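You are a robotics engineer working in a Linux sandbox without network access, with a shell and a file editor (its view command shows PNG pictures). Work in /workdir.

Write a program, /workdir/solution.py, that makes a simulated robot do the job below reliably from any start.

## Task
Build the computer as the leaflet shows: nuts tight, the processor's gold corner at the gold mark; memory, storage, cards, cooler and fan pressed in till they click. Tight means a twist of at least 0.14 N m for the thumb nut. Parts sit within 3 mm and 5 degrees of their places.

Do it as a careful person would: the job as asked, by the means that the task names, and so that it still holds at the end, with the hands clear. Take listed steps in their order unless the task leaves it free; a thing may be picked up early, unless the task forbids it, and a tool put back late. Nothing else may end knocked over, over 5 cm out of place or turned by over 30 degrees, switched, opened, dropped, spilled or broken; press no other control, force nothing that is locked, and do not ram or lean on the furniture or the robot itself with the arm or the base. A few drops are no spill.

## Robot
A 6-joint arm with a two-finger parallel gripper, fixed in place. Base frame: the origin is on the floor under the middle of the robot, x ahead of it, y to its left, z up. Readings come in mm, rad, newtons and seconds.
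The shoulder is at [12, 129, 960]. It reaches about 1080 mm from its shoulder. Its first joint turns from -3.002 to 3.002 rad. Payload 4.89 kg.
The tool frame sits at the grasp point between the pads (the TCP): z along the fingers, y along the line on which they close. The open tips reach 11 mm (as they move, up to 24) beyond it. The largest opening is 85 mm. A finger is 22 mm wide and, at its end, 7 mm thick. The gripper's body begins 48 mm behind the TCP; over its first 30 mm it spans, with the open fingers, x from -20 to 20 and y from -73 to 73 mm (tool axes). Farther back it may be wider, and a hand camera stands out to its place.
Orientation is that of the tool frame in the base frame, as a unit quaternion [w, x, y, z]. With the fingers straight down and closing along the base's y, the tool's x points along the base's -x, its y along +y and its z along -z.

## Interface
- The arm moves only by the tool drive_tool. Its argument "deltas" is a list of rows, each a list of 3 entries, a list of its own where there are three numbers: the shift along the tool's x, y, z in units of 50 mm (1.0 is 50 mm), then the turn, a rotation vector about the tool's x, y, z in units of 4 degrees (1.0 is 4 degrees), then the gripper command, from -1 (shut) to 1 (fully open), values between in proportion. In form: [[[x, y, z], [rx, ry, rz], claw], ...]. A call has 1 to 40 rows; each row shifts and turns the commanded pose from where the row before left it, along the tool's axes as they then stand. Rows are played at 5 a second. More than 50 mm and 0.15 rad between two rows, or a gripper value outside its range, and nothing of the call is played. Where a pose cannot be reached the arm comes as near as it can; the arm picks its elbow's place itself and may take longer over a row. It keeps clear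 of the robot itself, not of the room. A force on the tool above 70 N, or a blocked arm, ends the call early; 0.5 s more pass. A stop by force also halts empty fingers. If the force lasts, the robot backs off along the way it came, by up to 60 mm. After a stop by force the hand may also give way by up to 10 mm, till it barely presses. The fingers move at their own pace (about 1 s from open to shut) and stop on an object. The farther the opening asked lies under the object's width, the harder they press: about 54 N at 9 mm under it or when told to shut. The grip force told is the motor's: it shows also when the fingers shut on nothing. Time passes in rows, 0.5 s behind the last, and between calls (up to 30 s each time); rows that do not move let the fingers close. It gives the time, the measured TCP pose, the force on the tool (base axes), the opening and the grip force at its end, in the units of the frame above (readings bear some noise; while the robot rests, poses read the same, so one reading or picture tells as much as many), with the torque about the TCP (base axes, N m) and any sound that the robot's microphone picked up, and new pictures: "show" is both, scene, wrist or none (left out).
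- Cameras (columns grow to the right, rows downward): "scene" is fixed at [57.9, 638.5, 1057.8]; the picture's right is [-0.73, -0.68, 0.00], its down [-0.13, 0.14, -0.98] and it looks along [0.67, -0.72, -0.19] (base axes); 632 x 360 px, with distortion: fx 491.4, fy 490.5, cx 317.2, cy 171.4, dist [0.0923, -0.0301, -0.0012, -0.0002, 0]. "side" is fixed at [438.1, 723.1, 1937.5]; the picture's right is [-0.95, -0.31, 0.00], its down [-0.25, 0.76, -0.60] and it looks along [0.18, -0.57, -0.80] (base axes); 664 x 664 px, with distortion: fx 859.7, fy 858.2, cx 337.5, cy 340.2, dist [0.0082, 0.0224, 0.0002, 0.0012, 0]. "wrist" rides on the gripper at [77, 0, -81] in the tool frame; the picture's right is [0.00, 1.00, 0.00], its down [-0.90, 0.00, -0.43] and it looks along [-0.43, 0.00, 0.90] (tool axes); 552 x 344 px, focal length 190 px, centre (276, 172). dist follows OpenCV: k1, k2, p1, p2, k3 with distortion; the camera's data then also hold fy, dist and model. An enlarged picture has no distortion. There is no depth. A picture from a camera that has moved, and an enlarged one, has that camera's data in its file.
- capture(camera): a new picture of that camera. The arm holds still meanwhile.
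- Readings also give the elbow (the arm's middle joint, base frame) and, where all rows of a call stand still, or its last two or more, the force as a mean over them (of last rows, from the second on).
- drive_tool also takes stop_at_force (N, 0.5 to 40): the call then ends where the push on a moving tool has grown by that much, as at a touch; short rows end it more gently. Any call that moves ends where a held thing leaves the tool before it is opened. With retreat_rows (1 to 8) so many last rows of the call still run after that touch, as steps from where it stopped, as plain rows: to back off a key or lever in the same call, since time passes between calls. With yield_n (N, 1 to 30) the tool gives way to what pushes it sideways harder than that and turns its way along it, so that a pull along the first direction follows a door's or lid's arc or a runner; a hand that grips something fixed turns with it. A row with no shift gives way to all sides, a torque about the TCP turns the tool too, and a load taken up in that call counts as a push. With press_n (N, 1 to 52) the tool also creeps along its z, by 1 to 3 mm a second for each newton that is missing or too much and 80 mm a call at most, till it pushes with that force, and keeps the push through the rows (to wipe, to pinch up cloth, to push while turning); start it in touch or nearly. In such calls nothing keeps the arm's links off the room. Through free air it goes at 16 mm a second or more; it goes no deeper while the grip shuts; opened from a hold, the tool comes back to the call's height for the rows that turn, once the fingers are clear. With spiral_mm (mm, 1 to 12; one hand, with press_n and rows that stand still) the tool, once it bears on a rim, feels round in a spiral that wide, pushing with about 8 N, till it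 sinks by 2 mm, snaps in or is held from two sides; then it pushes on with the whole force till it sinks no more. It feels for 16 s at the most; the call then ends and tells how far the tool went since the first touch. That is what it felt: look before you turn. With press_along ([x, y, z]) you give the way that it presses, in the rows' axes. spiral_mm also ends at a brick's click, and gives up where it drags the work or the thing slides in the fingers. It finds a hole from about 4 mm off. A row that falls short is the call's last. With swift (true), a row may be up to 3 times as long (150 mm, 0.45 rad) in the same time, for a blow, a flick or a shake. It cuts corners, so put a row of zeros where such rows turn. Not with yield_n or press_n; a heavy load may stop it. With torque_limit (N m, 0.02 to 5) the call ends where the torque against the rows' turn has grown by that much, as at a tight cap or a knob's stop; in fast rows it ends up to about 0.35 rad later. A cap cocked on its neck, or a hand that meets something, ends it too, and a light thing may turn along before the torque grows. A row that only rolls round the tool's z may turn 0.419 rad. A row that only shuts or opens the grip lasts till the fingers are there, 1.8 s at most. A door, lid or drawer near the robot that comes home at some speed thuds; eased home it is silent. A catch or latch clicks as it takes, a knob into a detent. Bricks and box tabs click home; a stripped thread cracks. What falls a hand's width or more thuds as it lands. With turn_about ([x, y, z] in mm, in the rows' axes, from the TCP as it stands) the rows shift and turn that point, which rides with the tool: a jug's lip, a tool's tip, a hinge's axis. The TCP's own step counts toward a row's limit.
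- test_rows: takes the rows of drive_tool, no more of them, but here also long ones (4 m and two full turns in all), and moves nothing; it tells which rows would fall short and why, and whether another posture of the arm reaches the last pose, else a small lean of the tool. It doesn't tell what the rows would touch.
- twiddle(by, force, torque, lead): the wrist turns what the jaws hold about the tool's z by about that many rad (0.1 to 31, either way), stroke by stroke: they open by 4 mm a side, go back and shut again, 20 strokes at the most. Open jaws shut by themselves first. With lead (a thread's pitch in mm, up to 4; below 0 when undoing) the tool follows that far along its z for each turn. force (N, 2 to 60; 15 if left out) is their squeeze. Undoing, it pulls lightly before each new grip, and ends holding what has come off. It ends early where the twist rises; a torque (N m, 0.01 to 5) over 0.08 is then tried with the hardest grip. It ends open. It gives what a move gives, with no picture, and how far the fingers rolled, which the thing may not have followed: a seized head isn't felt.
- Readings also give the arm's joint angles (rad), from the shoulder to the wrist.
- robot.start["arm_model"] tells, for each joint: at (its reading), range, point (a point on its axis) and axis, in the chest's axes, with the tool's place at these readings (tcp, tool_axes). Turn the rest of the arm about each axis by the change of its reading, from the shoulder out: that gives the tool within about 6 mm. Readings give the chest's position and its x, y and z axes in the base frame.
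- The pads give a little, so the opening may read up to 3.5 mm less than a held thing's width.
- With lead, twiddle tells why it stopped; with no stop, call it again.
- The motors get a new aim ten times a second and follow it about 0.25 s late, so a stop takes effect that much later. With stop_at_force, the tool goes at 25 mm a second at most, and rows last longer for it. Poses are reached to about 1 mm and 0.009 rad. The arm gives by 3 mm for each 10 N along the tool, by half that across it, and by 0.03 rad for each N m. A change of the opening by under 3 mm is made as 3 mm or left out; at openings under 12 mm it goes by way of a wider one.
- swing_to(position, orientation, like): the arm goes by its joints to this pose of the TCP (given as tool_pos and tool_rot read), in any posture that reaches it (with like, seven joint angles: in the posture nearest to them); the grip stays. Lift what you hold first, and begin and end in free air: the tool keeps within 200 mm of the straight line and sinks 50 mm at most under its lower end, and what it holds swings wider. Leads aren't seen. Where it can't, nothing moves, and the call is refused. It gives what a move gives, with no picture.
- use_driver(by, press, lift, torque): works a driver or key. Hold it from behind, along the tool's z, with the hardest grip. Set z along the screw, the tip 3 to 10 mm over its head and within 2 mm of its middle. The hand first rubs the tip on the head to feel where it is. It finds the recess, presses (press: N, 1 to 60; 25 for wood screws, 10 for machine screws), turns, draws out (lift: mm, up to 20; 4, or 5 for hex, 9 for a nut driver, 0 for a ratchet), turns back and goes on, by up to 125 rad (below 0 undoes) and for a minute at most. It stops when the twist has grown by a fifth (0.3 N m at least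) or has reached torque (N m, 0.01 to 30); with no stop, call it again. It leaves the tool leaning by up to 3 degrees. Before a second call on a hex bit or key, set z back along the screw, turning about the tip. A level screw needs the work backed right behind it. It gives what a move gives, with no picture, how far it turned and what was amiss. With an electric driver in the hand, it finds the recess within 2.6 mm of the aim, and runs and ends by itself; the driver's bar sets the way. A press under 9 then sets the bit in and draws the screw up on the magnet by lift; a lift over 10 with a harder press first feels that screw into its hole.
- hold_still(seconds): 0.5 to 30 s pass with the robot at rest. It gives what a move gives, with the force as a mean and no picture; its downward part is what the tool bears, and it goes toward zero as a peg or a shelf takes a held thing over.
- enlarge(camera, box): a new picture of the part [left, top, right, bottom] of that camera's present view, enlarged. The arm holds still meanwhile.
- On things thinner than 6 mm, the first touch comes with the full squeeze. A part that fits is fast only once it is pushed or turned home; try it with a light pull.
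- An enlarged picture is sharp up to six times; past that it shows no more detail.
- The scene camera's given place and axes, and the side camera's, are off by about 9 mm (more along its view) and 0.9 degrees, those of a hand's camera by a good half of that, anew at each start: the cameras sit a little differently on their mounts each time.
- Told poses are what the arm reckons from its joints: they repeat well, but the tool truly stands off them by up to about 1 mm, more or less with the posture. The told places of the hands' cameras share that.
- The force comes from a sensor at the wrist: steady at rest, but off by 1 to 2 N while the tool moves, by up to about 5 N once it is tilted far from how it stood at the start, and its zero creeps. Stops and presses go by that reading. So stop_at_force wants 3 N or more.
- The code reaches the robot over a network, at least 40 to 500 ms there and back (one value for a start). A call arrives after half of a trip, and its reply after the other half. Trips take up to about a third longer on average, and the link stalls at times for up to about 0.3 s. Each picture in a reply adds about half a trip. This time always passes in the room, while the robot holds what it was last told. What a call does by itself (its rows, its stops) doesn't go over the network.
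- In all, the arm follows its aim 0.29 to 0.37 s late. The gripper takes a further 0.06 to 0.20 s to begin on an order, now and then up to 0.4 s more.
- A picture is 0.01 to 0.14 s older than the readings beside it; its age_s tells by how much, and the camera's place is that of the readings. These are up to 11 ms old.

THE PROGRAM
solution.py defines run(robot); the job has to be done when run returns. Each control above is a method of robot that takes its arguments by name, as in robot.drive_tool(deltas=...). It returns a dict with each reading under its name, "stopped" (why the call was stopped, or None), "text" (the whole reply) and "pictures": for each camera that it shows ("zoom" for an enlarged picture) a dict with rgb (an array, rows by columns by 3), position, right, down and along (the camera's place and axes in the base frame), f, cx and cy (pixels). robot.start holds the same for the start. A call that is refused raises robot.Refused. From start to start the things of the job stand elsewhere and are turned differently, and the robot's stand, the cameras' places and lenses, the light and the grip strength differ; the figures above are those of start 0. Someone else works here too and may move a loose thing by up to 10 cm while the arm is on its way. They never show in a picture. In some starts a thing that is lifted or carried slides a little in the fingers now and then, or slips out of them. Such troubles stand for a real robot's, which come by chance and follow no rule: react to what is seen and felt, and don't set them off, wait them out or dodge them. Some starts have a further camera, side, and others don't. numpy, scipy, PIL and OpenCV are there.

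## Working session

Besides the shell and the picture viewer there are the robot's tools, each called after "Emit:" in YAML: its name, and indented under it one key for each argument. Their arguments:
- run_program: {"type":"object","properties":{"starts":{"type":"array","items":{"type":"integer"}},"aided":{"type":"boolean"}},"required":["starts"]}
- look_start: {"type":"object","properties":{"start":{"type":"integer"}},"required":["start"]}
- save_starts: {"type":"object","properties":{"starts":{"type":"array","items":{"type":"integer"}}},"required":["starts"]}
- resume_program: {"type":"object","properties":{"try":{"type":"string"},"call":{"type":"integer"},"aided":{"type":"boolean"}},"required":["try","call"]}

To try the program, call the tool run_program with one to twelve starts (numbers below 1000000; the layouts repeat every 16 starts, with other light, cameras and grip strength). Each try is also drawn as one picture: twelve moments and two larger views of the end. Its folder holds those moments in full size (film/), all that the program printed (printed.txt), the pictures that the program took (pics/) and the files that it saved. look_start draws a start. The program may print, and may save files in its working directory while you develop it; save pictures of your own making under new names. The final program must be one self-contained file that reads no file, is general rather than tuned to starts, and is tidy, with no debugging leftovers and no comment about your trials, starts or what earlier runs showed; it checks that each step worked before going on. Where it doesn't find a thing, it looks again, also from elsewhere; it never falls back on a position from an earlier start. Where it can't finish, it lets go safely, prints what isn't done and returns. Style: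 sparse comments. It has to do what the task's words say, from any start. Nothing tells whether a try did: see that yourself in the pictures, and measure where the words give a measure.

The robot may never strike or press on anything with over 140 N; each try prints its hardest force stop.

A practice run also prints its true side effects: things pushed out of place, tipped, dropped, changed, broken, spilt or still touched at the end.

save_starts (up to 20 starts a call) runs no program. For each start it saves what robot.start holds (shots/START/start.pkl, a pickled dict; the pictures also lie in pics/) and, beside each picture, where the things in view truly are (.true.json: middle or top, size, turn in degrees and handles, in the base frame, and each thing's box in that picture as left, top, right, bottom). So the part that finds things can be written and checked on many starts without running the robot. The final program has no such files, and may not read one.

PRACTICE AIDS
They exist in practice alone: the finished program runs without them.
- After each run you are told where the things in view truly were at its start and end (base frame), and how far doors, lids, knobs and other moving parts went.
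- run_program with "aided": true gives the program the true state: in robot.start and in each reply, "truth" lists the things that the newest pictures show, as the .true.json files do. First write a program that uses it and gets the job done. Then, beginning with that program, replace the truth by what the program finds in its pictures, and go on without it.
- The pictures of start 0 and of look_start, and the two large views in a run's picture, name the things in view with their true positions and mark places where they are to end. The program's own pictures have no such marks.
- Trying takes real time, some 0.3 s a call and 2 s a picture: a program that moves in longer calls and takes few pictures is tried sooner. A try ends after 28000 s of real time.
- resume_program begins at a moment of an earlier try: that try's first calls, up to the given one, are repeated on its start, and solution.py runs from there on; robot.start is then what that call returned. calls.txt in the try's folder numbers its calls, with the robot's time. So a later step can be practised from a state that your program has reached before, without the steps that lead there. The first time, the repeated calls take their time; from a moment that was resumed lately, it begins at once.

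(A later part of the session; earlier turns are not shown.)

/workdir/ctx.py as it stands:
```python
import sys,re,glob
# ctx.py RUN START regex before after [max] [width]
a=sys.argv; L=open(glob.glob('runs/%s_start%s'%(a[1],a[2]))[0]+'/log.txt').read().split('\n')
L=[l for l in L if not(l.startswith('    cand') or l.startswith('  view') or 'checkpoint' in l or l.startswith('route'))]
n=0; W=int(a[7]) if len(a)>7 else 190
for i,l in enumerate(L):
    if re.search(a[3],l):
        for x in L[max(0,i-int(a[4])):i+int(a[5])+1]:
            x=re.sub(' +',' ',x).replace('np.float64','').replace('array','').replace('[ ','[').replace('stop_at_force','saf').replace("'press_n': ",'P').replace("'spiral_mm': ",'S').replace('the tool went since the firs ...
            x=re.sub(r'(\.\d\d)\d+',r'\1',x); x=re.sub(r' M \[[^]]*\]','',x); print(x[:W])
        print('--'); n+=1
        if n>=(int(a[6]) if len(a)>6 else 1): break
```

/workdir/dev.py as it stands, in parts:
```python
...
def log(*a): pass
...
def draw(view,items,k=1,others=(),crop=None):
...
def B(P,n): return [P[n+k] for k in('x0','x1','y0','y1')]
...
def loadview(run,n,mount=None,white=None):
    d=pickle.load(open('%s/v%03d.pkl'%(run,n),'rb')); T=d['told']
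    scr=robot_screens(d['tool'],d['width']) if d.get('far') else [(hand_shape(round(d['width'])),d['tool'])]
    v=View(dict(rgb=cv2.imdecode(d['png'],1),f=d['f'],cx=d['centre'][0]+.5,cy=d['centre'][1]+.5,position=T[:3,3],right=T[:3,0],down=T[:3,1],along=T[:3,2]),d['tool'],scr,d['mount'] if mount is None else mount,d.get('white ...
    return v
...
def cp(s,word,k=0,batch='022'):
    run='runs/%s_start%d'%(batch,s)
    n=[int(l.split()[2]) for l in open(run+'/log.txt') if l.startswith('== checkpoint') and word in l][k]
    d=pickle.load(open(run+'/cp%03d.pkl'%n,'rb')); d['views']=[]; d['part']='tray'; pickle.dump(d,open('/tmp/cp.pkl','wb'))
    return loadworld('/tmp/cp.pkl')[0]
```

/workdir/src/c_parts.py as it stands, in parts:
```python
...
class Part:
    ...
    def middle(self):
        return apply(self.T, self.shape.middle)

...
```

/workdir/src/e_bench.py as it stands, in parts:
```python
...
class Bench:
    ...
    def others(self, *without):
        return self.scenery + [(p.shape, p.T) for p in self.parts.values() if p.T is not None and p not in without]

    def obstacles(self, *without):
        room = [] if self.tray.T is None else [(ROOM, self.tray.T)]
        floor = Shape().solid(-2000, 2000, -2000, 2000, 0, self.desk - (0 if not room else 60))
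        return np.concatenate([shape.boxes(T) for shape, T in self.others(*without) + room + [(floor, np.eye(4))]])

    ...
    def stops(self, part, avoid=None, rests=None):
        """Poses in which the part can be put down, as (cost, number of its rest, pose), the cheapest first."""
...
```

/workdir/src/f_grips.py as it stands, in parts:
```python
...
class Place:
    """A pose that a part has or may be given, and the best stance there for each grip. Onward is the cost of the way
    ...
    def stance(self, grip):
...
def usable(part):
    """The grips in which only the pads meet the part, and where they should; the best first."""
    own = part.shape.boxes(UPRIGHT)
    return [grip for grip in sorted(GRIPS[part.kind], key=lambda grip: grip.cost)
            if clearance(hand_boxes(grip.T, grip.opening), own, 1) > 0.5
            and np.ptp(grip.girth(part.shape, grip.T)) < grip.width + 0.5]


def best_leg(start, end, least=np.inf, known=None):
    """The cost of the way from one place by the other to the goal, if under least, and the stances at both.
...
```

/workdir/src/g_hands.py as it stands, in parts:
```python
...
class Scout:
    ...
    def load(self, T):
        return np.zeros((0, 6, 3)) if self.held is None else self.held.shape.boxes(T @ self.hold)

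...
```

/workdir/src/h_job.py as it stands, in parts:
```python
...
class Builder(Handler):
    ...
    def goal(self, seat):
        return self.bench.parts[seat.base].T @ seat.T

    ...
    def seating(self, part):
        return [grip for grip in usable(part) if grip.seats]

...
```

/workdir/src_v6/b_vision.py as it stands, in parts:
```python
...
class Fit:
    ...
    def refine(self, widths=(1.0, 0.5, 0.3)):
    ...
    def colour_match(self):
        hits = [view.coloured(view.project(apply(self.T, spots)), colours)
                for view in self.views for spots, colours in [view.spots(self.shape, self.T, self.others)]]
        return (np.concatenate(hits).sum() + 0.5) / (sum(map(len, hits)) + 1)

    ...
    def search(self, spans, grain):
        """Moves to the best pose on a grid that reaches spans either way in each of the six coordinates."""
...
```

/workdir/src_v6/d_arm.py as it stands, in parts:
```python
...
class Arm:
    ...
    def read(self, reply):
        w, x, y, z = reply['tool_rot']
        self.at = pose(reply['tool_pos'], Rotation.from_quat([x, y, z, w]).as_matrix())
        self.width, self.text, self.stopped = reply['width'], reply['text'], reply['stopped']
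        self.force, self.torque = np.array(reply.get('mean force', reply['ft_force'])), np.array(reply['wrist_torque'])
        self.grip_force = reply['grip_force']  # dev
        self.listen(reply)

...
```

```bash
cd /workdir; cat > /tmp/tab.py <<'E'
import sys,re
run,name=sys.argv[1],sys.argv[2]
L=open('runs/%s/log.txt'%run).read().split('\n')
i=[k for k,l in enumerate(L) if l.startswith('START '+name)][0]
n=0
for k in range(i,len(L)):
    l=L[k]
    if l.startswith('START') and k>i: break
    sq=lambda x: re.sub(r'(\.\d\d)\d+',r'\1',re.sub(' +',' ',x).replace('[ ','[').replace('np.float64',''))
    if l.startswith('TOUCH'):
        j=k
        while not L[j].startswith('base'): j-=1
        print(sq(L[j]))
        j=k
        while not L[j].startswith('held'): j-=1
        print(sq(L[j])[15:],'|',sq(L[j+1])[20:])
        for x in (L[k-1],L[k+1],L[k+2]):
            m=re.search(r'(at .*) w \d',x); print('   ',sq(m.group(1)) if m else x[:50],'S'*('spiral' in x))
    if l.startswith('RESULT') or l.startswith('FIRM') or l.startswith('MISHAP'): print(l[:80])
E
python3 /tmp/tab.py 026_start221 'memory stick 2'; python3 /tmp/tab.py 026_start214 'memory stick 1' | head -48; python3 - <<E
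import pickle,glob
t=pickle.load(open(sorted(glob.glob('/workdir/runs/026_start221/t42*.pkl'))[-1],'rb'))
for x in t:
    if x['name'] in('memory stick','mainboard'): print(x)
E
```

```text
base mainboard [-0.3 0.3 -0.1 -1.8 -0.6 -0.7] sup 0.91 1130
ck 2 [-0.6 0.8 0.8 -0.5 -6.4 -1.5] [-0.6 0.8 0.7 -0.7 -6.5 -1.4] sup 0.78 0.79 gain 0.00 [172, 365]  | vs nominal [-1.2 0. 0.9] vs hold [-0.8 0. 0. ] tilt 0
    at [862.1 -179.1 818.4] e [-0.2 -0.3 11.2] [-3 -4 1] F [-0.4 -0.3 1.5] M [0.01 -0.06 -0.01] 
    at [861.1 -179.4 813.3] e [-1.5 -0.5 -5. ] [-3 -16 1] F [-9.6 0.1 15.5] M [0.13 -0.31 0.05] 
    at [860.8 -179.5 812.6] e [1. -0.2 -0.7] [0 -2 0] F [-9.2 0.5 18.3] M [0.12 -0.26 0.04] 
RESULT memory stick 2 caught 0 height 3.0
base mainboard [-0.6 0.1 -0.2 -2.1 -1. -1.3] sup 0.89 1109
ck 2 [-0.4 1.2 0.8 -1. -4.4 -4.2] [-0.3 1. 0. -2. -37.3 0.1] sup 0.62 0.74 gain 0.21 [187, 332]  | vs nominal [-1.4 -0.5 -0.4] vs hold [-0.9 -0.5 -1.3] tilt 2
    at [862.1 -179. 817.4] e [-0.1 -0.6 10.3] [-7 -2 -1] F [0.2 -0.2 0. ] M [0.04 0.05 0.01] 
    at [858.6 -178.2 814.4] e [-3.5 0.2 -3. ] [-23 -50 30] F [-0.9 -1.3 6.8] M [0.21 -0.28 -0.83] S
    at [858.4 -178.4 814.1] e [-0.5 -0.1 -0.3] [2 -6 2] F [4.6 2.7 18. ] M [0.28 -0.18 -0.86] 
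RESULT memory stick 2 caught 0 height 4.1
base mainboard [-1. -1.2 -0.2 -1.5 -0.6 -1.3] sup 0.92 1061
ck 2 [-0.3 1.1 -0.7 -2.4 -72.7 -0.4] [-0.3 1.1 -0.5 -2. -74.4 -0.5] sup 0.78 0.70 gain 0.00 [180, 281] SLID | vs nominal [-2.1 0.2 -2.3] vs hold [-0.7 0.2 0.5] tilt 0
    at [863. -178.8 817.7] e [-0.6 -0.7 12.1] [-3 -3 2] F [0.4 -0.4 0. ] M [0.08 0.07 0. ] 
    at [859.5 -179.1 814. ] e [-2.9 -1. -3.6] [1 -60 4] F [-1.8 -1.7 8. ] M [0.02 -0.01 -0.01] S
    at [859.2 -178.9 812.4] e [-0.3 0.3 -1.6] [-2 -8 0] F [-8. -0.4 14.5] M [0.2 0.1 -0.01] 
RESULT memory stick 2 caught 0 height 6.3
FIRM_UP [ 0.85  0.18  0.38  0.   -0.07 -0.  ]
base mainboard [-0.8 -1.1 -0.3 -1.6 -1.1 -1.6] sup 0.91 1068
ck 2 [0.2 1. -0.8 0.3 -9.3 0.5] [0.2 1. -1.1 -1.4 -0.1 -0.5] sup 0.73 0.68 gain 0.00 [183, 357]  | vs nominal [-0.5 -0.3 -1.1] vs hold [-0.8 -0.3 -0.9] tilt 0
    at [861.9 -179. 815.7] e [1.6 -0.8 9.7] [-3 -4 6] F [-0.3 -0.4 1.4] M [0.07 -0.01 0. ] 
    at [858.8 -179.2 812.4] e [-2.4 -1.2 -3.4] [4 -72 -2] F [-0.5 -1.5 7.6] M [0.1 -0.05 0.05] S
    at [858.6 -179.4 811.2] e [-0.5 -0.2 -1.2] [2 -6 0] F [-8. 1.7 18.7] M [0.21 -0.32 0.04] 
RESULT memory stick 2 caught 0 height 3.3
base mainboard [-0.9 -1.3 -0.3 -1.8 -1. -1.6] sup 0.90 1097
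ck 2 [0.9 0.9 0. -0.1 -4.6 -1.8] [0.2 0.7 -3.6 -0.7 26.5 -1. ] sup 0.57 0.70 gain 0.16 [176, 364]  | vs nominal [-0.2 -0.1 -1.3] vs hold [-0.5 -0.1 -1.1] tilt 2
    at [862.4 -178.8 815.3] e [0.8 -0.7 9.3] [-1 -7 0] F [1.9 -1.5 0.9] M [-0.05 0.01 -0.03] 
    at [860.3 -180.2 813.1] e [-1.4 -2.1 -2.2] [25 -57 2] F [-1. -2.1 7.8] M [0.1 -0.01 0.04] S
    at [859.3 -180. 809.8] e [-1.2 0.3 -3.3] [0 -20 0] F [-5.8 1.2 15.7] M [0.21 -0.46 0.03] 
RESULT memory stick 2 caught 0 height 2.3
base mainboard [-0.9 -0.9 -0.2 -1.9 -0.8 -1.4] sup 0.92 1046
ck 2 [-0.1 0.8 -3.2 -3. 17.2 -1.7] [-0.2 0.8 -3.1 -2.7 17. -1.4] sup 0.77 0.72 gain 0.00 [174, 281] SLID | vs nominal [-0.1 -0.2 -2.2] vs hold [-0.2 -0.2 0.5] tilt 0
    at [861.8 -178.5 815.3] e [-2.9 -0.3 12.4] [-3 -7 0] F [-0.2 -0.5 -0.3] M [0.09 -0.01 0.01] 
    at [860.3 -178.6 812.4] e [-2.1 -0.4 -3. ] [-4 -32 -8] F [-1.5 -1. 7.7] M [0.06 -0.1 0.06] S
    at [859.8 -178.6 809.3] e [-0.8 0. -3.1] [2 -8 0] F [-9.6 1.7 16.3] M [0.23 -0.42 0.09] 
RESULT memory stick 2 caught 0 height 3.6
base mainboard [-0.8 -1.1 -0.2 -1.9 -1.1 -1.6] sup 0.91 1074
ck 2 [0.2 1. -3.6 0.5 4.8 -0.1] [0.3 1. -3.5 0.6 5.3 -0.6] sup 0.69 0.69 gain 0.00 [182, 356] SLID | vs nominal [0.2 -0.6 -3.1] vs hold [-0.2 -0.6 0.3] tilt 1
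    at [861.8 -178.8 814.3] e [2.8 -0.6 11.7] [-3 -12 2] F [1.1 -0.7 -0.1] M [0.07 -0.02 0. ] 
    at [859.7 -179. 810.5] e [-1.6 -0.7 -3.8] [7 -65 -2] F [-1.4 -1.8 7.9] M [0.13 0.03 0.03] S
    at [859.4 -179.6 808.8] e [-0.6 -0.6 -1.7] [2 -8 0] F [-9.1 1.8 18.9] M [0.28 -0.32 0.05] 
RESULT memory stick 2 caught 0 height 4.5
MISHAP memory stick 2 Failed('it would not go in')
MISHAP memory stick 2 Failed('found no way to grip it')
MISHAP memory stick 2 Failed('found no way to grip it')
MISHAP memory stick 2 Failed('found no way to grip it')
MISHAP memory stick 2 Failed('found no way to grip it')
MISHAP memory stick 2 Failed('found no way to grip it')
MISHAP memory stick 1 Lost('it slipped from the fingers')
base mainboard [-0.2 0.3 -0.2 -1.4 -0.3 -0.9] sup 0.93 1079
ck 1 [0. -0. 0.6 -1.8 -5.9 -2.7] [-0.4 -0.1 0.9 -0.7 -5.9 -2.1] sup 0.67 0.70 gain 0.00 [134, 413]  | vs nominal [-0.6 0. 1. ] vs hold [-0.8 0. 1.1] tilt 1
    at [898. -104.9 819.3] e [-0.8 -0.2 12.7] [2 1 4] F [-2.5 0.3 1.3] M [0.2 0.01 0.05] 
    at [896.7 -104.7 813.3] e [-2. 0.1 -5.9] [2 -8 2] F [-11. 0.6 11.5] M [0.2 0.24 0.04] 
    at [896.8 -104.5 813.3] e [1.7 -0. 0. ] [-4 6 0] F [-8.6 -0.7 19.5] M [0.19 0.04 0.04] 
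RESULT memory stick 1 caught 0 height 3.4
base mainboard [-0.2 0.3 -0.1 -1.2 -0.3 -0.5] sup 0.92 1046
ck 1 [0.1 -0.3 -0.3 1.9 -49.3 -1.3] [0.4 -0.3 -0.2 1. -52.3 -3.8] sup 0.72 0.64 gain 0.00 [133, 385] SLID | vs nominal [-0.7 -0.6 -1. ] vs hold [-0.2 -0.6 1.3] tilt 1
    at [899.3 -104.1 819.2] e [0. 0.6 12.8] [-6 -1 -7] F [-1. -0.9 0. ] M [0.15 -0.08 0.02] 
    at [895.9 -104.2 813.8] e [-3.4 0.6 -5.5] [-5 -71 -3] F [-3.1 -0.1 8.1] M [0.15 -0.21 0.03] S
    at [895.8 -104.3 813.3] e [0.1 -0.1 -0.5] [0 -4 0] F [-6.8 1. 20.3] M [0.2 -0.05 0.06] 
RESULT memory stick 1 caught 0 height 7.8
base mainboard [-0.2 0.4 -0.3 -1.6 0.1 -0.8] sup 0.93 1029
ck 1 [0.3 -0.1 -0.7 0.5 -55.7 -5.2] [0.4 -0. -0.7 1. -56.4 -5.3] sup 0.70 0.69 gain 0.00 [143, 391]  | vs nominal [-0.1 -0. -2.4] vs hold [0.4 -0. -0.1] tilt 0
    at [899.3 -105. 817.8] e [-1.7 -0.3 11.6] [4 -3 5] F [-4.1 -0.8 4.1] M [0.19 -0.25 0. ] 
    at [898.1 -105.4 815.1] e [-1.7 -0.8 -2.8] [15 -15 11] F [-2. -1.3 7.1] M [0.32 -0.23 -0.2 ] S
    at [897.3 -105.5 812.1] e [-0.6 -0.1 -3. ] [-2 -6 0] F [-8.5 2.3 13.6] M [0.29 -0.36 -0.22] 
RESULT memory stick 1 caught 0 height 5.5
FIRM_UP [ 0.72  0.12  2.04  0.   -0.05  0.  ]
base mainboard [-0.1 0.4 -0.2 -1.6 -0.3 -0.5] sup 0.92 1099
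ck 1 [0.2 -0.1 0.6 3.4 54.2 0.3] [0.4 -0. -0.7 0.6 65.2 0.1] sup 0.68 0.70 gain 0.05 [149, 410] SLID | vs nominal [1.3 -0.1 2.4] vs hold [0.4 -0.1 -0.5] tilt 1
    at [898.5 -104.5 818.4] e [1.9 0.3 11.3] [-4 1 -3] F [0.2 -1.2 1.3] M [0.18 -0.11 0.03] 
    at [895.1 -104.1 813.9] e [-2.6 0.7 -4.6] [-7 -76 0] F [-1.5 -0.6 8.1] M [0.21 -0.16 0.06] S
    at [894.9 -104.2 812.2] e [-0.4 -0.1 -1.7] [0 -8 -2] F [-12.1 1. 19.6] M [0.25 -0.29 0.06] 
RESULT memory stick 1 caught 0 height 6.6
base mainboard [0.1 0.3 -0.2 -1.7 0.2 -0.2] sup 0.92 1108
ck 1 [0.4 -0.5 -0.8 0.6 48.2 -2.1] [0.7 -0.4 -1.6 2.7 56.4 -2.7] sup 0.70 0.72 gain 0.00 [150, 391] SLID | vs nominal [1.2 -0.6 1.9] vs hold [0.2 -0.6 0.6] tilt 0
    at [898.5 -104.6 818. ] e [0.2 0.4 12.2] [0 -5 -1] F [-0.4 -0.3 2.4] M [0.12 -0.1 0.03] 
    at [896.6 -105.3 815. ] e [-1.6 -0.3 -3. ] [9 -42 6] F [-1.1 -1.8 8. ] M [0.17 -0.06 0.05] S
    at [896. -105.2 811.6] e [-0.7 0.1 -3.4] [0 -12 -2] F [-5.4 -0.1 12.6] M [0.24 0.07 0.03] 
RESULT memory stick 1 caught 0 height 4.2
base mainboard [-0.2 0.3 -0.1 -1.8 -0. -0.6] sup 0.93 1104
ck 1 [0.7 -0.1 -2. -2.5 39.8 0.3] [1.2 -0. -2.3 -2.8 40. -2. ] sup 0.80 0.76 gain 0.00 [139, 386] SLID | vs nominal [1.3 -0.2 -0.1] vs hold [0.1 -0.2 0.3] tilt 1
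    at [898.6 -104.4 817.3] e [-3.2 0.3 12.7] [0 -2 -5] F [-0.4 -0.8 0.5] M [0.13 0. 0.02] 
    at [897.4 -104.4 814.5] e [-1.8 0.3 -2.9] [-2 -24 -2] F [-3.2 -0.7 7.2] M [0.19 -0.1 0.01] S
    at [896.6 -104.5 810.7] e [-0.6 -0.1 -3.8] [2 -8 0] F [-5.8 0.4 12.8] M [0.25 -0.03 0.05] 
RESULT memory stick 1 caught 0 height 3.6
base mainboard [-0.2 0.5 0.1 -1.7 -0.2 -0.7] sup 0.93 1069
ck 1 [0.9 -0. -2.9 0.5 7.2 -4.2] [1.4 -0. -2.9 1.3 4.7 -5.3] sup 0.74 0.70 gain 0.00 [147, 386]  | vs nominal [0.9 -0.3 -1. ] vs hold [0.2 -0.3 1.1] tilt 1
    at [899. -105.1 815.6] e [3. -0.4 11.5] [4 1 4] F [0.3 -0.7 2.2] M [0.16 -0.08 0.04] 
    at [895.1 -105.3 810.9] e [-3. -0.5 -4.9] [11 -90 5] F [-1.9 -1.6 8.4] M [0.2 -0.15 -0.01] S
    at [895.2 -105.2 810.8] e [0. 0.1 -0.1] [0 2 0] F [-4. 0.3 14.7] M [0.27 0.11 0.01] 
RESULT memory stick 1 caught 0 height 7.7
MISHAP memory stick 1 Failed('it would not go in')
MISHAP memory stick 1 Failed('found no way to grip it')
MISHAP memory stick 1 Failed('found no way to grip it')
MISHAP memory stick 1 Failed('found no way to grip it')
{'name': 'mainboard', 'centre': [870.0, -105.0, 780.0], 'size': [220.0, 210.0, 32.0], 'yaw': -90.0, 'tilt': 0, 'foot_top_z': [764.0, 796.0]}
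{'name': 'memory stick', 'centre': [896.0, -155.0, 784.0], 'size': [6.0, 133.0, 36.0], 'yaw': 90.0, 'tilt': 0, 'foot_top_z': [766.0, 802.0]}
{'name': 'memory stick', 'centre': [894.0, -179.0, 807.0], 'size': [6.0, 133.0, 36.0], 'yaw': 90.0, 'tilt': 0, 'foot_top_z': [789.0, 825.0]}
```

```bash
cd /workdir; python3 ctx.py 026 214 'START network' 0 62 1 165 | grep -v '^base\|^register'; python3 ctx.py 026 214 'START drive' 0 45 1 165 | grep -v '^base\|^register'
```

```text
START network card
PLAN network card (([-9, -2, 50], [0.5, 0.0, -0.9], 'y'), 8, (0.4)) 11.4 True
 #762 1764.6 n10 at [959.1 -285.6 886. ] e [-0.5 0.1 -1. ] [-1 -2 -3] F [0.1 -0.5 0.9] w 16.6 g 0 
confirm network card [-0.61 -0.8 -0.11 0. -0. -0. ] sup 0.90 q 0.45 433
 #764 1768.7 n15 at [966.7 -318.9 831.5] e [-0.2 0.1 0.3] [-1 -2 0] F [0.1 -0.6 0.8] w 16.6 g 0 {'saf': 5} 
confirm network card [0.01 1.47 0.84 0. -0. -0. ] sup 0.96 q 0.68 374
 #766 1771.1 n7 at [969.9 -333. 806.1] e [-0.6 -0.4 -0.2] [-1 -2 3] F [0.1 -0.5 0.7] w 16.6 g 0 {'saf': 5} 
 #767 1773.4 n2 at [970.6 -332.5 806.4] e [0.1 0.1 0.1] [-2 28 9] F [5.7 -1.9 1.1] w 6.5 g 64 
DRAW couple -1.21 [1.41 5.59 0.36] [-1.21 0.01 0.24] rise -19.0 w 6.5/7.4
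 #768 1774.5 n2 at [970.7 -332.3 806.4] e [-2.3 0.3 0.1] [-3 31 10] F [5.8 -2.8 1.5] w 6.1 g 64 
DRAW couple -1.27 [2.27 5.71 0.8 ] [-1.27 0.02 0.24] rise -19.0 w 6.1/7.4
 #769 1775.6 n2 at [970.8 -332.4 806.4] e [-4.7 0.2 0.1] [-3 37 7] F [-5.4 -1.3 2.9] w 6.1 g 64 
DRAW couple -0.76 [0.83 -5.5 2.2 ] [-0.76 -0. 0.41] rise -19.0 w 6.1/7.4
 #770 1776.7 n2 at [971. -332.5 806.4] e [-7. 0.1 0.1] [-2 45 6] F [-14.6 0.7 3.1] w 6.1 g 64 
DRAW couple -0.32 [-1.11 -14.71 2.4 ] [-0.32 0.01 0.58] rise -19.0 w 6.1/7.4
 #771 1777.9 n2 at [971.7 -332.7 806.7] e [-8.4 -0.1 0.4] [1 53 4] F [-19.1 0.9 4. ] w 6.1 g 64 
DRAW couple -0.28 [-1.29 -19.21 3.3 ] [-0.28 0.02 0.53] rise -18.7 w 6.1/7.4
 #772 1779.0 n2 at [971.8 -332.8 806.7] e [-10.1 -0.2 0.4] [2 55 1] F [-20.2 1.1 3.2] w 6.1 g 64 
DRAW couple -0.22 [-1.48 -20.31 2.5 ] [-0.22 0.01 0.53] rise -18.7 w 6.1/7.4
 #773 1781.3 n15 at [971.3 -333. 807.1] e [-10.6 -0.4 -17.9] [4 75 12] F [16.1 -5.7 0.5] w 5.0 g 63 {'saf': 12} stopped in row 8: touch
DRAW couple -1.64 [5.1 16.03 -0.2 ] [-1.64 0.17 -0.01] rise -18.3 w 5.0/7.4
 #774 1782.5 n2 at [971.5 -332.8 807. ] e [-12.9 -0.2 -0. ] [1 78 12] F [3.8 -3.4 1.8] w 5.0 g 63 
DRAW couple -0.93 [2.88 3.72 1.1 ] [-0.93 0.01 0.18] rise -18.4 w 5.0/7.4
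 #775 1783.6 n2 at [971.5 -332.6 807. ] e [-15.4 0.1 -0. ] [1 78 12] F [-0.8 -2.9 2.8] w 5.0 g 62 
DRAW couple -0.76 [2.41 -0.89 2.1 ] [-0.76 0. 0.21] rise -18.4 w 5.0/7.4
 #776 1784.5 n2 at [971.5 -332.6 806.9] e [-17.9 0.1 -0.1] [-1 80 12] F [-0.9 -3. 2.6] w 5.0 g 63 out of reach, approached as far as the arm can: row 1 (row 1: joint
DRAW couple -0.73 [2.51 -0.99 1.9 ] [-0.73 -0.01 0.22] rise -18.5 w 5.0/7.4
 #777 1785.6 n2 at [971.5 -332.4 806.9] e [-2.5 0.2 -0. ] [-3 0 0] F [-4.6 -3.8 1.7] w 5.0 g 63 
DRAW couple -0.54 [3.33 -4.68 1. ] [-0.54 0.11 0.15] rise -18.5 w 5.0/7.4
 #778 1786.6 n2 at [971.5 -332.3 806.8] e [-5. 0.3 -0.1] [-4 1 0] F [-4.5 -3.5 1.4] w 5.0 g 63 out of reach, approached as far as the arm can: row 1 (row 1: joint 3 
DRAW couple -0.53 [3.03 -4.58 0.7 ] [-0.53 0. 0.17] rise -18.6 w 5.0/7.4
 #779 1788.9 n15 at [971.5 -332.3 807. ] e [0. 0. -18.4] [1 3 5] F [19.5 -6.3 0.5] w 5.0 g 62 {'saf': 12} stopped in row 9: touch
DRAW couple -1.54 [5.68 19.43 -0.2 ] [-1.54 0.18 -0.29] rise -18.4 w 5.0/7.4
 #780 1790.1 n2 at [971.6 -331.8 806.9] e [-2.4 0.5 -0.1] [0 4 5] F [12.8 -5.3 0.4] w 5.0 g 62 
DRAW couple -1.15 [4.72 12.73 -0.3 ] [-1.15 0.04 -0.22] rise -18.5 w 5.0/7.4
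 #781 1791.0 n2 at [971.6 -331.7 806.9] e [-4.9 0.6 -0.1] [0 4 5] F [13. -5.3 0.6] w 5.0 g 63 out of reach, approached as far as the arm can: row 1 (row 1: joint 3 a
DRAW couple -1.19 [4.72 12.93 -0.1 ] [-1.19 0.08 -0.24] rise -18.5 w 5.0/7.4
 #782 1792.1 n2 at [971.6 -331.4 806.8] e [-2.5 0.3 -0.1] [-6 0 1] F [9.9 -4.3 0.4] w 5.0 g 63 
DRAW couple -1.06 [3.74 9.82 -0.3 ] [-1.06 0.05 -0.18] rise -18.6 w 5.0/7.4
 #783 1793.0 n2 at [971.6 -331.3 806.8] e [-5. 0.4 -0.1] [-6 0 0] F [9.6 -3.8 0.4] w 5.0 g 63 out of reach, approached as far as the arm can: row 1 (row 1: joint 3 a
DRAW couple -1.05 [3.24 9.52 -0.3 ] [-1.05 -0.04 -0.19] rise -18.6 w 5.0/7.4
 #784 1794.2 n2 at [971.5 -331.4 806.6] e [-2.6 -0.1 -0.2] [0 0 0] F [6.2 -4. 0.5] w 5.0 g 63 
DRAW couple -0.90 [3.46 6.12 -0.2 ] [-0.9 -0. -0.17] rise -18.8 w 5.0/7.4
 #785 1796.5 n15 at [971.4 -331.4 806.9] e [-2.7 -0.1 -18.7] [3 0 1] F [17.9 -5.9 -0.9] w 5.0 g 62 {'saf': 12} stopped in row 8: touch
DRAW couple -1.34 [5.29 17.83 -1.6 ] [-1.34 0.16 -0.35] rise -18.5 w 5.0/7.4
 #786 1797.7 n2 at [971.4 -331.1 806.9] e [-5.2 0.2 -0.1] [0 3 1] F [16.5 -5.4 -0.5] w 5.0 g 63 
DRAW couple -1.33 [4.8 16.43 -1.2 ] [-1.33 0.01 -0.28] rise -18.5 w 5.0/7.4
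 #787 1798.6 n2 at [971.4 -331.1 806.9] e [-7.7 0.2 -0.1] [0 3 1] F [16.2 -5.4 -0.6] w 5.0 g 64 out of reach, approached as far as the arm can: row 1 (row 1: joint 3
DRAW couple -1.31 [4.8 16.13 -1.3 ] [-1.31 0.03 -0.31] rise -18.5 w 5.0/7.4
 #788 1799.7 n2 at [971.4 -330.9 806.9] e [-2.5 0.2 -0. ] [0 0 0] F [12.4 -5.1 -0.1] w 5.0 g 63 
DRAW couple -1.14 [4.53 12.33 -0.8 ] [-1.14 0.05 -0.29] rise -18.5 w 5.0/7.4
 #789 1800.7 n2 at [971.4 -330.9 806.9] e [-5. 0.2 -0. ] [0 0 0] F [11.9 -4.7 0.1] w 5.0 g 63 out of reach, approached as far as the arm can: row 1 (row 1: joint 3 a
DRAW couple -1.09 [4.13 11.82 -0.6 ] [-1.09 0.03 -0.29] rise -18.5 w 5.0/7.4
 #790 1801.8 n2 at [971.7 -330.5 806.9] e [-2.2 0.4 -0. ] [-5 -1 2] F [7.4 -4.9 -0.2] w 5.0 g 62 
DRAW couple -0.86 [4.36 7.33 -0.9 ] [-0.86 0.09 -0.32] rise -18.5 w 5.0/7.4
 #791 1803.8 n15 at [971.6 -330.3 807.1] e [-2.3 0.6 -18.3] [-6 3 0] F [17.6 -5.2 -0.9] w 5.0 g 62 {'saf': 12} stopped in row 7: touch
 #792 1805.2 n2 at [971.6 -330. 807. ] e [-2.3 0.9 0.7] [-10 2 2] F [15.3 -4.7 0.4] w 5.0 g 62 {'saf': 30} 
 #793 1807.1 n2 at [971.5 -329.9 807. ] e [-2.4 1. 0.7] [-13 2 1] F [3.9 -1.5 0.4] w 15.8 g 0 
MISHAP network card Failed('it is stuck in the rack')
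 #794 1808.5 n3 at [965.8 -313.8 853.6] e [-2.8 0.5 1.5] [-3 0 1] F [0.7 -0.7 1. ] w 15.8 g 0 
 #795 1809.6 n2 at [968. -314.3 851.1] e [-0.6 0. -1. ] [-2 2 1] F [0.2 -0.8 0.4] w 15.8 g 0 
 #796 1813.9 n18 at [791.9 -14.2 968.5] e [0.1 0.3 -1. ] [2 -8 -2] F [-0.8 -0.5 0.1] w 85.0 g 0 
follow mainboard [-0.22 0.13 -0. -0. -0. -0. ] sup 0.83 0.83 1615
--
START drive
PLAN drive (([-30, 0, 58], [0.5, 0.0, -0.9], 'y'), 16, (9.2)) 19.4 True
PLAN drive (([-30, 0, 58], [0.5, 0.0, -0.9], 'y'), 16, (9.2)) 19.4 True
 #895 2135.1 n20 at [949.1 -366.1 899.6] e [1.4 0.1 0.7] [-2 -5 5] F [-0.3 -0.9 1.1] w 22.0 g 0 
confirm drive [-0.29 -1.35 -0.7 -0. -0. -0. ] sup 0.97 q 0.80 405
 #897 2139.2 n15 at [963.6 -399.8 844.6] e [0.5 0.2 0.5] [-1 -4 -1] F [0.3 -0.6 1. ] w 22.0 g 0 {'saf': 5} 
confirm drive [0.04 -0.1 0.02 -0. 0. -0. ] sup 0.95 q 0.71 406
 #899 2141.9 n8 at [970.7 -414.8 820.1] e [0.4 0.3 1. ] [-1 -4 -1] F [-0.1 -1. 1.2] w 22.0 g 0 {'saf': 5} 
 #900 2144.0 n2 at [968.9 -415. 820.9] e [-1.4 0.1 1.8] [-3 17 7] F [-3.1 -0. 2.1] w 10.4 g 37 
DRAW couple -0.50 [-0.98 -3.02 0.94] [-0.5 -0.1 0.15] rise -18.0 w 10.4/11.6
 #901 2145.1 n2 at [969.3 -415. 820.9] e [-3.5 0.1 1.8] [-1 24 4] F [-9.6 0.3 2.9] w 10.4 g 37 
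DRAW couple -0.15 [-1.32 -9.5 1.7 ] [-0.15 -0.04 0.39] rise -18.0 w 10.4/11.6
 #902 2148.9 n15 at [973.5 -415.5 838.8] e [0.7 -0.4 1.7] [0 -2 2] F [0.2 -1. -0.1] w 7.2 g 19 {'saf': 12} 
 #903 2150.4 n2 at [973.5 -415.5 838.6] e [0.7 -0.4 1.5] [0 -2 2] F [0.1 -0.9 -0.2] w 6.8 g 66 
DRAWN w 6.8
 #904 2152.2 n5 at [972.8 -415. 858.7] e [-0. 0.1 1.6] [0 -2 2] F [0.1 -1. 0.3] w 0.0 g 37 stopped in row 5: the held thing left the tool; the commanded pose is now 
MISHAP drive Lost('it slipped from the fingers')
 #905 2153.5 n3 at [965.4 -399.5 904.3] e [-0.1 0.5 0.6] [0 0 0] F [0.2 -0.7 0.3] w 0.0 g 53 
 #906 2161.3 n29 at [847.9 -413.1 943.7] e [0.4 -0.9 -0.8] [1 -2 0] F [-0.6 -0.6 0.4] w 85.3 g 0 
 #908 2165.8 n18 at [859. -394.2 943.8] e [-0.2 0.2 -0.7] [-1 -4 0] F [-0.8 -0.8 0.5] w 85.3 g 0 
 #910 2170.3 n18 at [866.1 -374.1 943.8] e [-0.1 0.2 -0.7] [-2 4 0] F [-1. -1.2 0.6] w 85.3 g 0 
 #912 2193.1 n33 at [860.9 -411.2 910.7] e [-0.1 -0.3 -0.4] [0 -3 -6] F [-0.6 -0.5 0.8] w 85.3 g 0 
 #914 2197.7 n18 at [869.3 -391. 911. ] e [0. -0.4 -0.1] [-2 2 0] F [-0.8 -0.9 0.2] w 85.3 g 0 
 #916 2202.2 n18 at [880.2 -372.1 910.7] e [0.2 -0.6 -0.4] [-4 3 -1] F [-0.8 -0.9 0.6] w 85.3 g 0 
follow mainboard [0. 0. 0. -0. 0. 0.] sup 0.00 0.00 0
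follow rack [-0.17 0.06 0. -0. 0. -0. ] sup 0.92 0.92 2548
confirm power supply [0.16 0.13 -0.19 -0. 0. -0. ] sup 0.97 q 0.87 533
confirm drive [-0.11 0.27 0.37 -0. -0. 0. ] sup 0.97 q 0.93 1470
PLAN drive None inf True
PLAN drive None inf True
MISHAP drive Failed('found no way to grip it')
 #918 2218.0 n3 at [865.8 -365. 960.6] e [0.3 0. -0.4] [-3 2 -1] F [-0.3 -1. 0.5] w 85.3 g 0 
 #919 2222.6 n19 at [891.7 -254.8 969.9] e [0.9 -0.3 0.4] [-1 -4 -2] F [-0.7 -1. 0.5] w 85.3 g 0 
follow mainboard [-0.3 -0.32 -0. -0. -0. 0. ] sup 0.83 0.83 877
follow rack [-0.51 0.3 0. -0. -0. -0. ] sup 0.92 0.92 824
confirm power supply [-0.32 -0.15 0.26 -0. -0. -0.01] sup 0.87 q 0.77 326
confirm drive [0.37 0.26 0.01 -0. -0. 0. ] sup 0.96 q 0.93 394
PLAN drive None inf True
PLAN drive None inf True
MISHAP drive Failed('found no way to grip it')
 #921 2234.0 n3 at [886.9 -253.2 1019.7] e [-0.3 0.2 0.1] [0 -3 -1] F [-0.7 -0.5 0.3] w 85.3 g 0 
 #922 2235.7 n5 at [891.4 -254.3 969.6] e [0.6 0.2 0.1] [-1 -4 -2] F [-0.7 -0.6 0.5] w 85.3 g 0 
follow mainboard [-0.26 -0.38 -0. -0. -0. 0. ] sup 0.83 0.84 878
follow rack [-0.47 0.23 0. -0. -0. -0. ] sup 0.93 0.93 825
confirm power supply [-0.06 0.02 0.11 -0. -0. -0. ] sup 0.86 q 0.80 326
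confirm drive [-0.04 -0.07 -0.03 -0. -0. 0. ] sup 0.96 q 0.93 391
--
```

```bash
cd /workdir; grep -h "checkpoint.*mishap" runs/026_start214/log.txt runs/026_start221/log.txt | awk '{printf "%s:%s%s ",$3,$5,$7}'; echo; python3 - <<'E'
from dev import *
for s,word,k,name in((221,'mishap memory stick 2',1,'memory stick 2'),(214,'mishap memory stick 1',2,'memory stick 1'),(214,'mishap network',3,'network card'),(214,'mishap drive',1,'drive')):
    b=cp(s,word,k,'026'); B=b.bench; p=B.parts[name]; ob=B.obstacles(p)
    print(s,name,'mid',p.middle.round(),'up',p.T[2,:3],'xdir',p.T[:3,0],'psu',B.parts['power supply'].middle.round(),'rack',B.rack.T[:3,3].round())
    here=Place(p,p.T,ob); ok=[(g.label,round(here.stance(g).cost,1)) for g in usable(p) if here.stance(g).cost<np.inf]
    print('  usable',len(usable(p)),'here',len(ok),ok[:3])
    seat=[x for x in b.seats if x.name==name][0]; goal=Place(p,b.goal(seat),ob,seat.depth+16,b.seating(p))
    st=B.stops(p); res=[]
    for c,r,T in st:
        pl=Place(p,T,ob); a=best_leg(pl,goal)[0]; h=best_leg(here,pl,np.inf,here)[0] if r<0 else 0
        res.append((r,round(a),round(h) if h<np.inf else 99) if a<np.inf else (r,99,round(h) if h<np.inf else 99))
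    print('  ',len(st),[x for x in res if x[0]<0])
E
```

```text
468:memory1 616:memory1 646:memory1 649:memory1 652:memory1 655:memory1 793:networkcpu 816:networkcpu 841:networkcpu 844:networkcpu 847:networkcpu 850:networkcpu 904:drive336 917:drive366 920:drive376 923:drive386 926:drive396 929:drive407 539:memory2 566:memory2 569:memory2 572:memory2 575:memory2 578:memory2 
221 memory stick 2 mid [866. 110. 743.] up [-0.   -1.   -0.05] xdir [-0. -1. -0.] psu [ 756. -489.  780.] rack [ 906. -464.  742.]
  usable 264 here 70 [(([0, -10, 18], [0.7, 0.7, 0.0], 'z'), np.float64(1.0)), (([0, -10, 18], [0.7, 0.7, 0.0], 'z'), np.float64(0.8)), (([0, -9, 18], [0.5, 0.9, 0.0], 'z'), np.float64(0.6))]
   52 [(-1, 99, 4), (-1, 99, 4), (-1, 99, 3), (-1, 99, 4), (-1, 99, 3), (-1, 99, 3), (-1, 99, 3), (-1, 99, 3), (-1, 99, 4), (-1, 99, 4), (-1, 99, 4), (-1, 99, 4), (-1, 99, 3), (-1, 99, 3), (-1, 99, 3), (-1, 99, 3)]
214 memory stick 1 mid [911. 160. 743.] up [ 0.   -1.   -0.04] xdir [-0. -1.  0.] psu [ 815. -406.  782.] rack [ 957. -415.  742.]
  usable 264 here 54 [(([0, -9, 18], [0.5, 0.9, 0.0], 'z'), np.float64(1.1)), (([0, -9, 18], [0.5, 0.9, 0.0], 'z'), np.float64(1.0)), (([0, -9, 18], [0.3, 1.0, 0.0], 'z'), np.float64(0.4))]
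   49 [(-1, 99, 4), (-1, 99, 4), (-1, 99, 3), (-1, 99, 3), (-1, 99, 3), (-1, 99, 3), (-1, 99, 3), (-1, 99, 3), (-1, 99, 4), (-1, 99, 4), (-1, 99, 4), (-1, 99, 4), (-1, 99, 3), (-1, 99, 3), (-1, 99, 3), (-1, 99, 3)]
214 network card mid [ 689. -298.  744.] up [-0.04  1.   -0.  ] xdir [-0.08 -1.   -0.04] psu [ 815. -406.  781.] rack [ 957. -415.  742.]
  usable 400 here 13 [(([-2, 9, 29], [-0.5, -0.9, -0.0], 'z'), np.float64(0.8)), (([-2, 9, 29], [-0.5, -0.9, -0.0], 'z'), np.float64(0.5)), (([-2, 8, 29], [-0.3, -1.0, -0.0], 'z'), np.float64(0.5))]
   104 [(-1, 99, 99), (-1, 99, 99), (-1, 99, 99), (-1, 99, 99), (-1, 99, 99), (-1, 99, 99), (-1, 99, 99), (-1, 99, 99), (-1, 99, 99), (-1, 99, 99), (-1, 99, 99), (-1, 99, 99), (-1, 99, 99), (-1, 99, 99), (-1, 99, 99), (-1, 99, 99), (-2, 99, 4), (-2, 99, 5), (-2, 99, 5), (-2, 99, 4), (-2, 99, 4), (-2, 99, 5), (-2, 99, 5), (-2, 99, 4), (-2, 99, 5), (-2, 99, 5), (-2, 99, 5), (-2, 99, 4), (-2, 99, 4), (-2, 99, 5), (-2, 99, 5), (-2, 99, 4)]
214 drive mid [ 967. -438.  761.] up [ 0. -1.  0.] xdir [0.03 1.   0.  ] psu [ 815. -406.  781.] rack [ 957. -415.  742.]
  usable 234 here 0 []
   44 [(-1, 99, 99), (-1, 99, 99), (-1, 99, 99), (-1, 99, 99), (-1, 99, 99), (-1, 99, 99), (-1, 99, 99), (-1, 99, 99)]
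```

```bash
cd /workdir; grep -n -E '^(START (fan|power)|confirm (fan|power)|found (fan|power)|MISHAP|blades|FAILED)' runs/026_start215/log.txt | sed -E 's/ +/ /g' | cut -c1-120 | awk 'NR<=22 || (NR>60 && NR%9==0)' | head -50; grep -A14 -m1 'cand power' runs/026_start215/log.txt | grep power | cut -c1-100
```

```text
90:blades [0.13 0.27 0.43 0.73]
91:found fan (array([560.56, 388.14, 752.08, -0.21, 1.56, 0.21]), np.float64(0.72))
100:found power supply (array([ 556.2 , -440.12, 739.58, -0. , 0. , 2.27]), np.float64(0.56))
849:START fan
854:confirm fan [ 1.5 -7.09 -0.16 0. -0. 0.02] sup 0.58 q 0.54 337
855:blades [0.31 0.28 0.56 0.33]
858:confirm fan [-0.89 -4.92 -1.07 0. 0. -0. ] sup 0.57 q 0.46 323
865:confirm fan [-1.2 6.15 0.96 0. 0. -0.02] sup 0.81 q 0.73 376
866:blades [0.28 0.12 0.75 0.45]
871:confirm fan [ 1.25 -2.63 1.46 0. -0. 0.02] sup 0.58 q 0.51 337
872:blades [0.31 0.35 0.51 0.35]
875:confirm fan [ 0.49 0.03 0.23 0. -0. -0. ] sup 0.55 q 0.43 328
882:confirm fan [-1.26 2.5 0.13 0. 0. -0.02] sup 0.75 q 0.68 339
883:blades [0.29 0.14 0.75 0.44]
888:confirm fan [ 1.55 -2.74 0.02 0. -0. 0.02] sup 0.53 q 0.45 337
895:confirm fan [-0.27 0.01 -0.12 0. 0. -0. ] sup 0.76 q 0.68 334
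896:blades [0.28 0.13 0.74 0.45]
901:confirm fan [ 1.49 -2.54 0.25 0. 0. 0.01] sup 0.51 q 0.41 337
908:confirm fan [ 0.07 0.16 -0.01 0. 0. 0. ] sup 0.76 q 0.70 331
909:blades [0.29 0.12 0.74 0.44]
914:confirm fan [ 1.57 -3.1 0.01 0. 0. 0.01] sup 0.52 q 0.42 337
921:confirm fan [ 0.15 -0.1 0.08 0. 0. -0. ] sup 0.76 q 0.70 331
1106:confirm fan [ 0.16 0.1 0.03 0. 0. -0. ] sup 0.76 q 0.70 332
1145:confirm fan [-0.11 0.23 -0.13 0. 0. 0. ] sup 0.76 q 0.71 332
1184:confirm fan [-0.34 -0.1 -0.01 0. 0. 0. ] sup 0.76 q 0.70 330
1224:confirm fan [ 1.5 -2.73 0.19 0. 0. 0.01] sup 0.55 q 0.42 337
1263:confirm fan [ 1.47 -3.04 -0.11 0. -0. 0.02] sup 0.53 q 0.43 337
1298:MISHAP fan Failed('it could not be gripped')
1344:blades [0.27 0.13 0.74 0.44]
1383:blades [0.29 0.13 0.75 0.45]
1429:confirm fan [ 0.26 -0.12 -0.04 0. 0. 0. ] sup 0.77 q 0.71 331
1468:confirm fan [-0.03 0.12 0.1 0. 0. -0. ] sup 0.77 q 0.72 332
1507:confirm fan [-0.01 -0.08 -0.12 0. 0. 0. ] sup 0.77 q 0.70 331
1659:confirm power supply [ 0.07 0.34 0.45 0. 0. -0.01] sup 0.61 q 0.57 340
1712:confirm power supply [ 0.37 -0.37 -0.71 -0. 0. 0.01] sup 0.58 q 0.48 207
1768:confirm power supply [ 0.45 -0.57 1.41 0. -0. 0. ] sup 0.56 q 0.47 207
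1823:confirm power supply [-0. -0.03 -0.04 -0. -0. 0. ] sup 0.60 q 0.59 340
1879:confirm power supply [ 0.17 0.02 0.03 -0. -0. 0. ] sup 0.61 q 0.57 340
1932:confirm power supply [ 2.7 1.27 -0.95 -0. 0. 0.01] sup 0.65 q 0.48 188
1988:confirm power supply [ 0.43 -0.57 -0.86 -0. 0. 0.01] sup 0.58 q 0.48 207
2043:confirm power supply [-0.04 -0.23 -0.04 -0. -0. -0. ] sup 0.60 q 0.59 340
2099:confirm power supply [-0.21 -0.07 -0.07 -0. -0. -0. ] sup 0.60 q 0.59 340
2152:confirm power supply [ 2.36 1.19 -0.92 -0. 0. 0.01] sup 0.66 q 0.49 188
2206:confirm power supply [-0.87 0.37 -0.68 -0. -0. -0. ] sup 0.60 q 0.59 340
2259:confirm power supply [ 0.47 -0.55 -0.8 -0. 0. 0.01] sup 0.58 q 0.48 207
    cand power supply [750. 495. 740.] 0.75 0.44 0.96 365 0.43
    cand power supply [805. 505. 740.] 0.61 0.27 0.75 180 0.23
    cand power supply [ 556. -440.  740.] 0.82 0.59 0.9 940 0.56
    cand power supply [ 601. -402.  740.] 0.76 0.56 0.73 1048 0.48
    cand power supply [753. 494. 740.] 0.54 0.31 0.61 364 0.24
    cand power supply [ 692. -322.  740.] 0.56 0.34 0.49 946 0.24
    cand power supply [800. 483. 740.] 0.62 0.35 0.64 208 0.28
    cand power supply [ 616. -398.  740.] 0.62 0.24 0.77 851 0.21
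found power supply (array([ 556.2 , -440.12,  739.58,   -0.  ,    0.  ,    2.27]), np.float64(0.56))
```

```bash
cd /workdir; sed -n 849,868p runs/026_start215/log.txt | cut -c1-150; python3 - <<'E'
from dev import *
L=open('runs/026_start215/log.txt').read().split('\n')
ns=[int(l.split()[1]) for l in L[849:866] if l.startswith('  view')]
b=cp(215,'done cooler',0,'026'); B=b.bench; p=B.parts['fan']
ims=[]
for n in ns[:3]:
    v=loadview('runs/026_start215',n)
    f=Fit(p.shape,p.T,[v],(1e-3,)*3+(1e-6,)*3,B.others(p)).refine(); print(n,f.support,f.colour_match())
    ims.append(draw(v,[(p.shape,p.T)],1,B.others(p)))
cv2.imwrite('/tmp/a.png',np.hstack([cv2.resize(i,(440,274)) for i in ims])[...,::-1]); print(ims[0].shape)
E
```

```text
START fan
PLAN fan (([2, 0, 22], [-0.8, 0.0, -0.6], 'y'), 0, 0.0) 6.8 True
route 125 0 3.1
  #421 954.2 n19 at [538.8 467.9 830.8] e [ 0.4  0.4 -0.6] [-3  4  2] F [0.6 0.2 0.1] M [-0.05  0.11 -0.05] w 85.1 g 0  
  view 422 f 939 
confirm fan [ 1.5  -7.09 -0.16  0.   -0.    0.02] sup 0.58 q 0.54 337
blades [0.31 0.28 0.56 0.33]
  #423 958.4 n15 at [550.2 421.6 778.7] e [ 0.6  0.  -1.3] [-3  6 -5] F [0.9 0.8 0.2] M [-0.11  0.15 -0.1 ] w 85.1 g 0 {'stop_at_force': 5} 
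  view 424 f 657 
confirm fan [-0.89 -4.92 -1.07  0.    0.   -0.  ] sup 0.57 q 0.46 323
  #425 959.9 n2 at [542.9 444.9 810.9] e [ 0.5 -0.2 -0.7] [-3  3 -4] F [1.3 0.1 0. ] M [-0.04  0.18 -0.13] w 85.1 g 0  
route 125 0 13.0
  #426 965.3 n23 at [542.  365.4 968.8] e [-0.1 -0.5 -0.8] [-1 -3 -4] F [ 0.1 -0.2  0.2] M [0.04 0.   0.  ] w 85.1 g 0  
  view 427 f 331 
follow mainboard [0. 0. 0. 0. 0. 0.] sup 0.00 0.00 0
follow rack [0. 0. 0. 0. 0. 0.] sup 0.00 0.00 0
confirm fan [-1.2   6.15  0.96  0.    0.   -0.02] sup 0.81 q 0.73 376
blades [0.28 0.12 0.75 0.45]
PLAN fan (([2, 0, 22], [-0.8, 0.0, -0.6], 'y'), 0, 0.0) 6.8 True
route 125 0 13.0
422 0.3343798835309678 0.71875
424 0.3245962148495866 0.59375
427 0.672139856617876 0.8611111111111112
(344, 552, 3)
```

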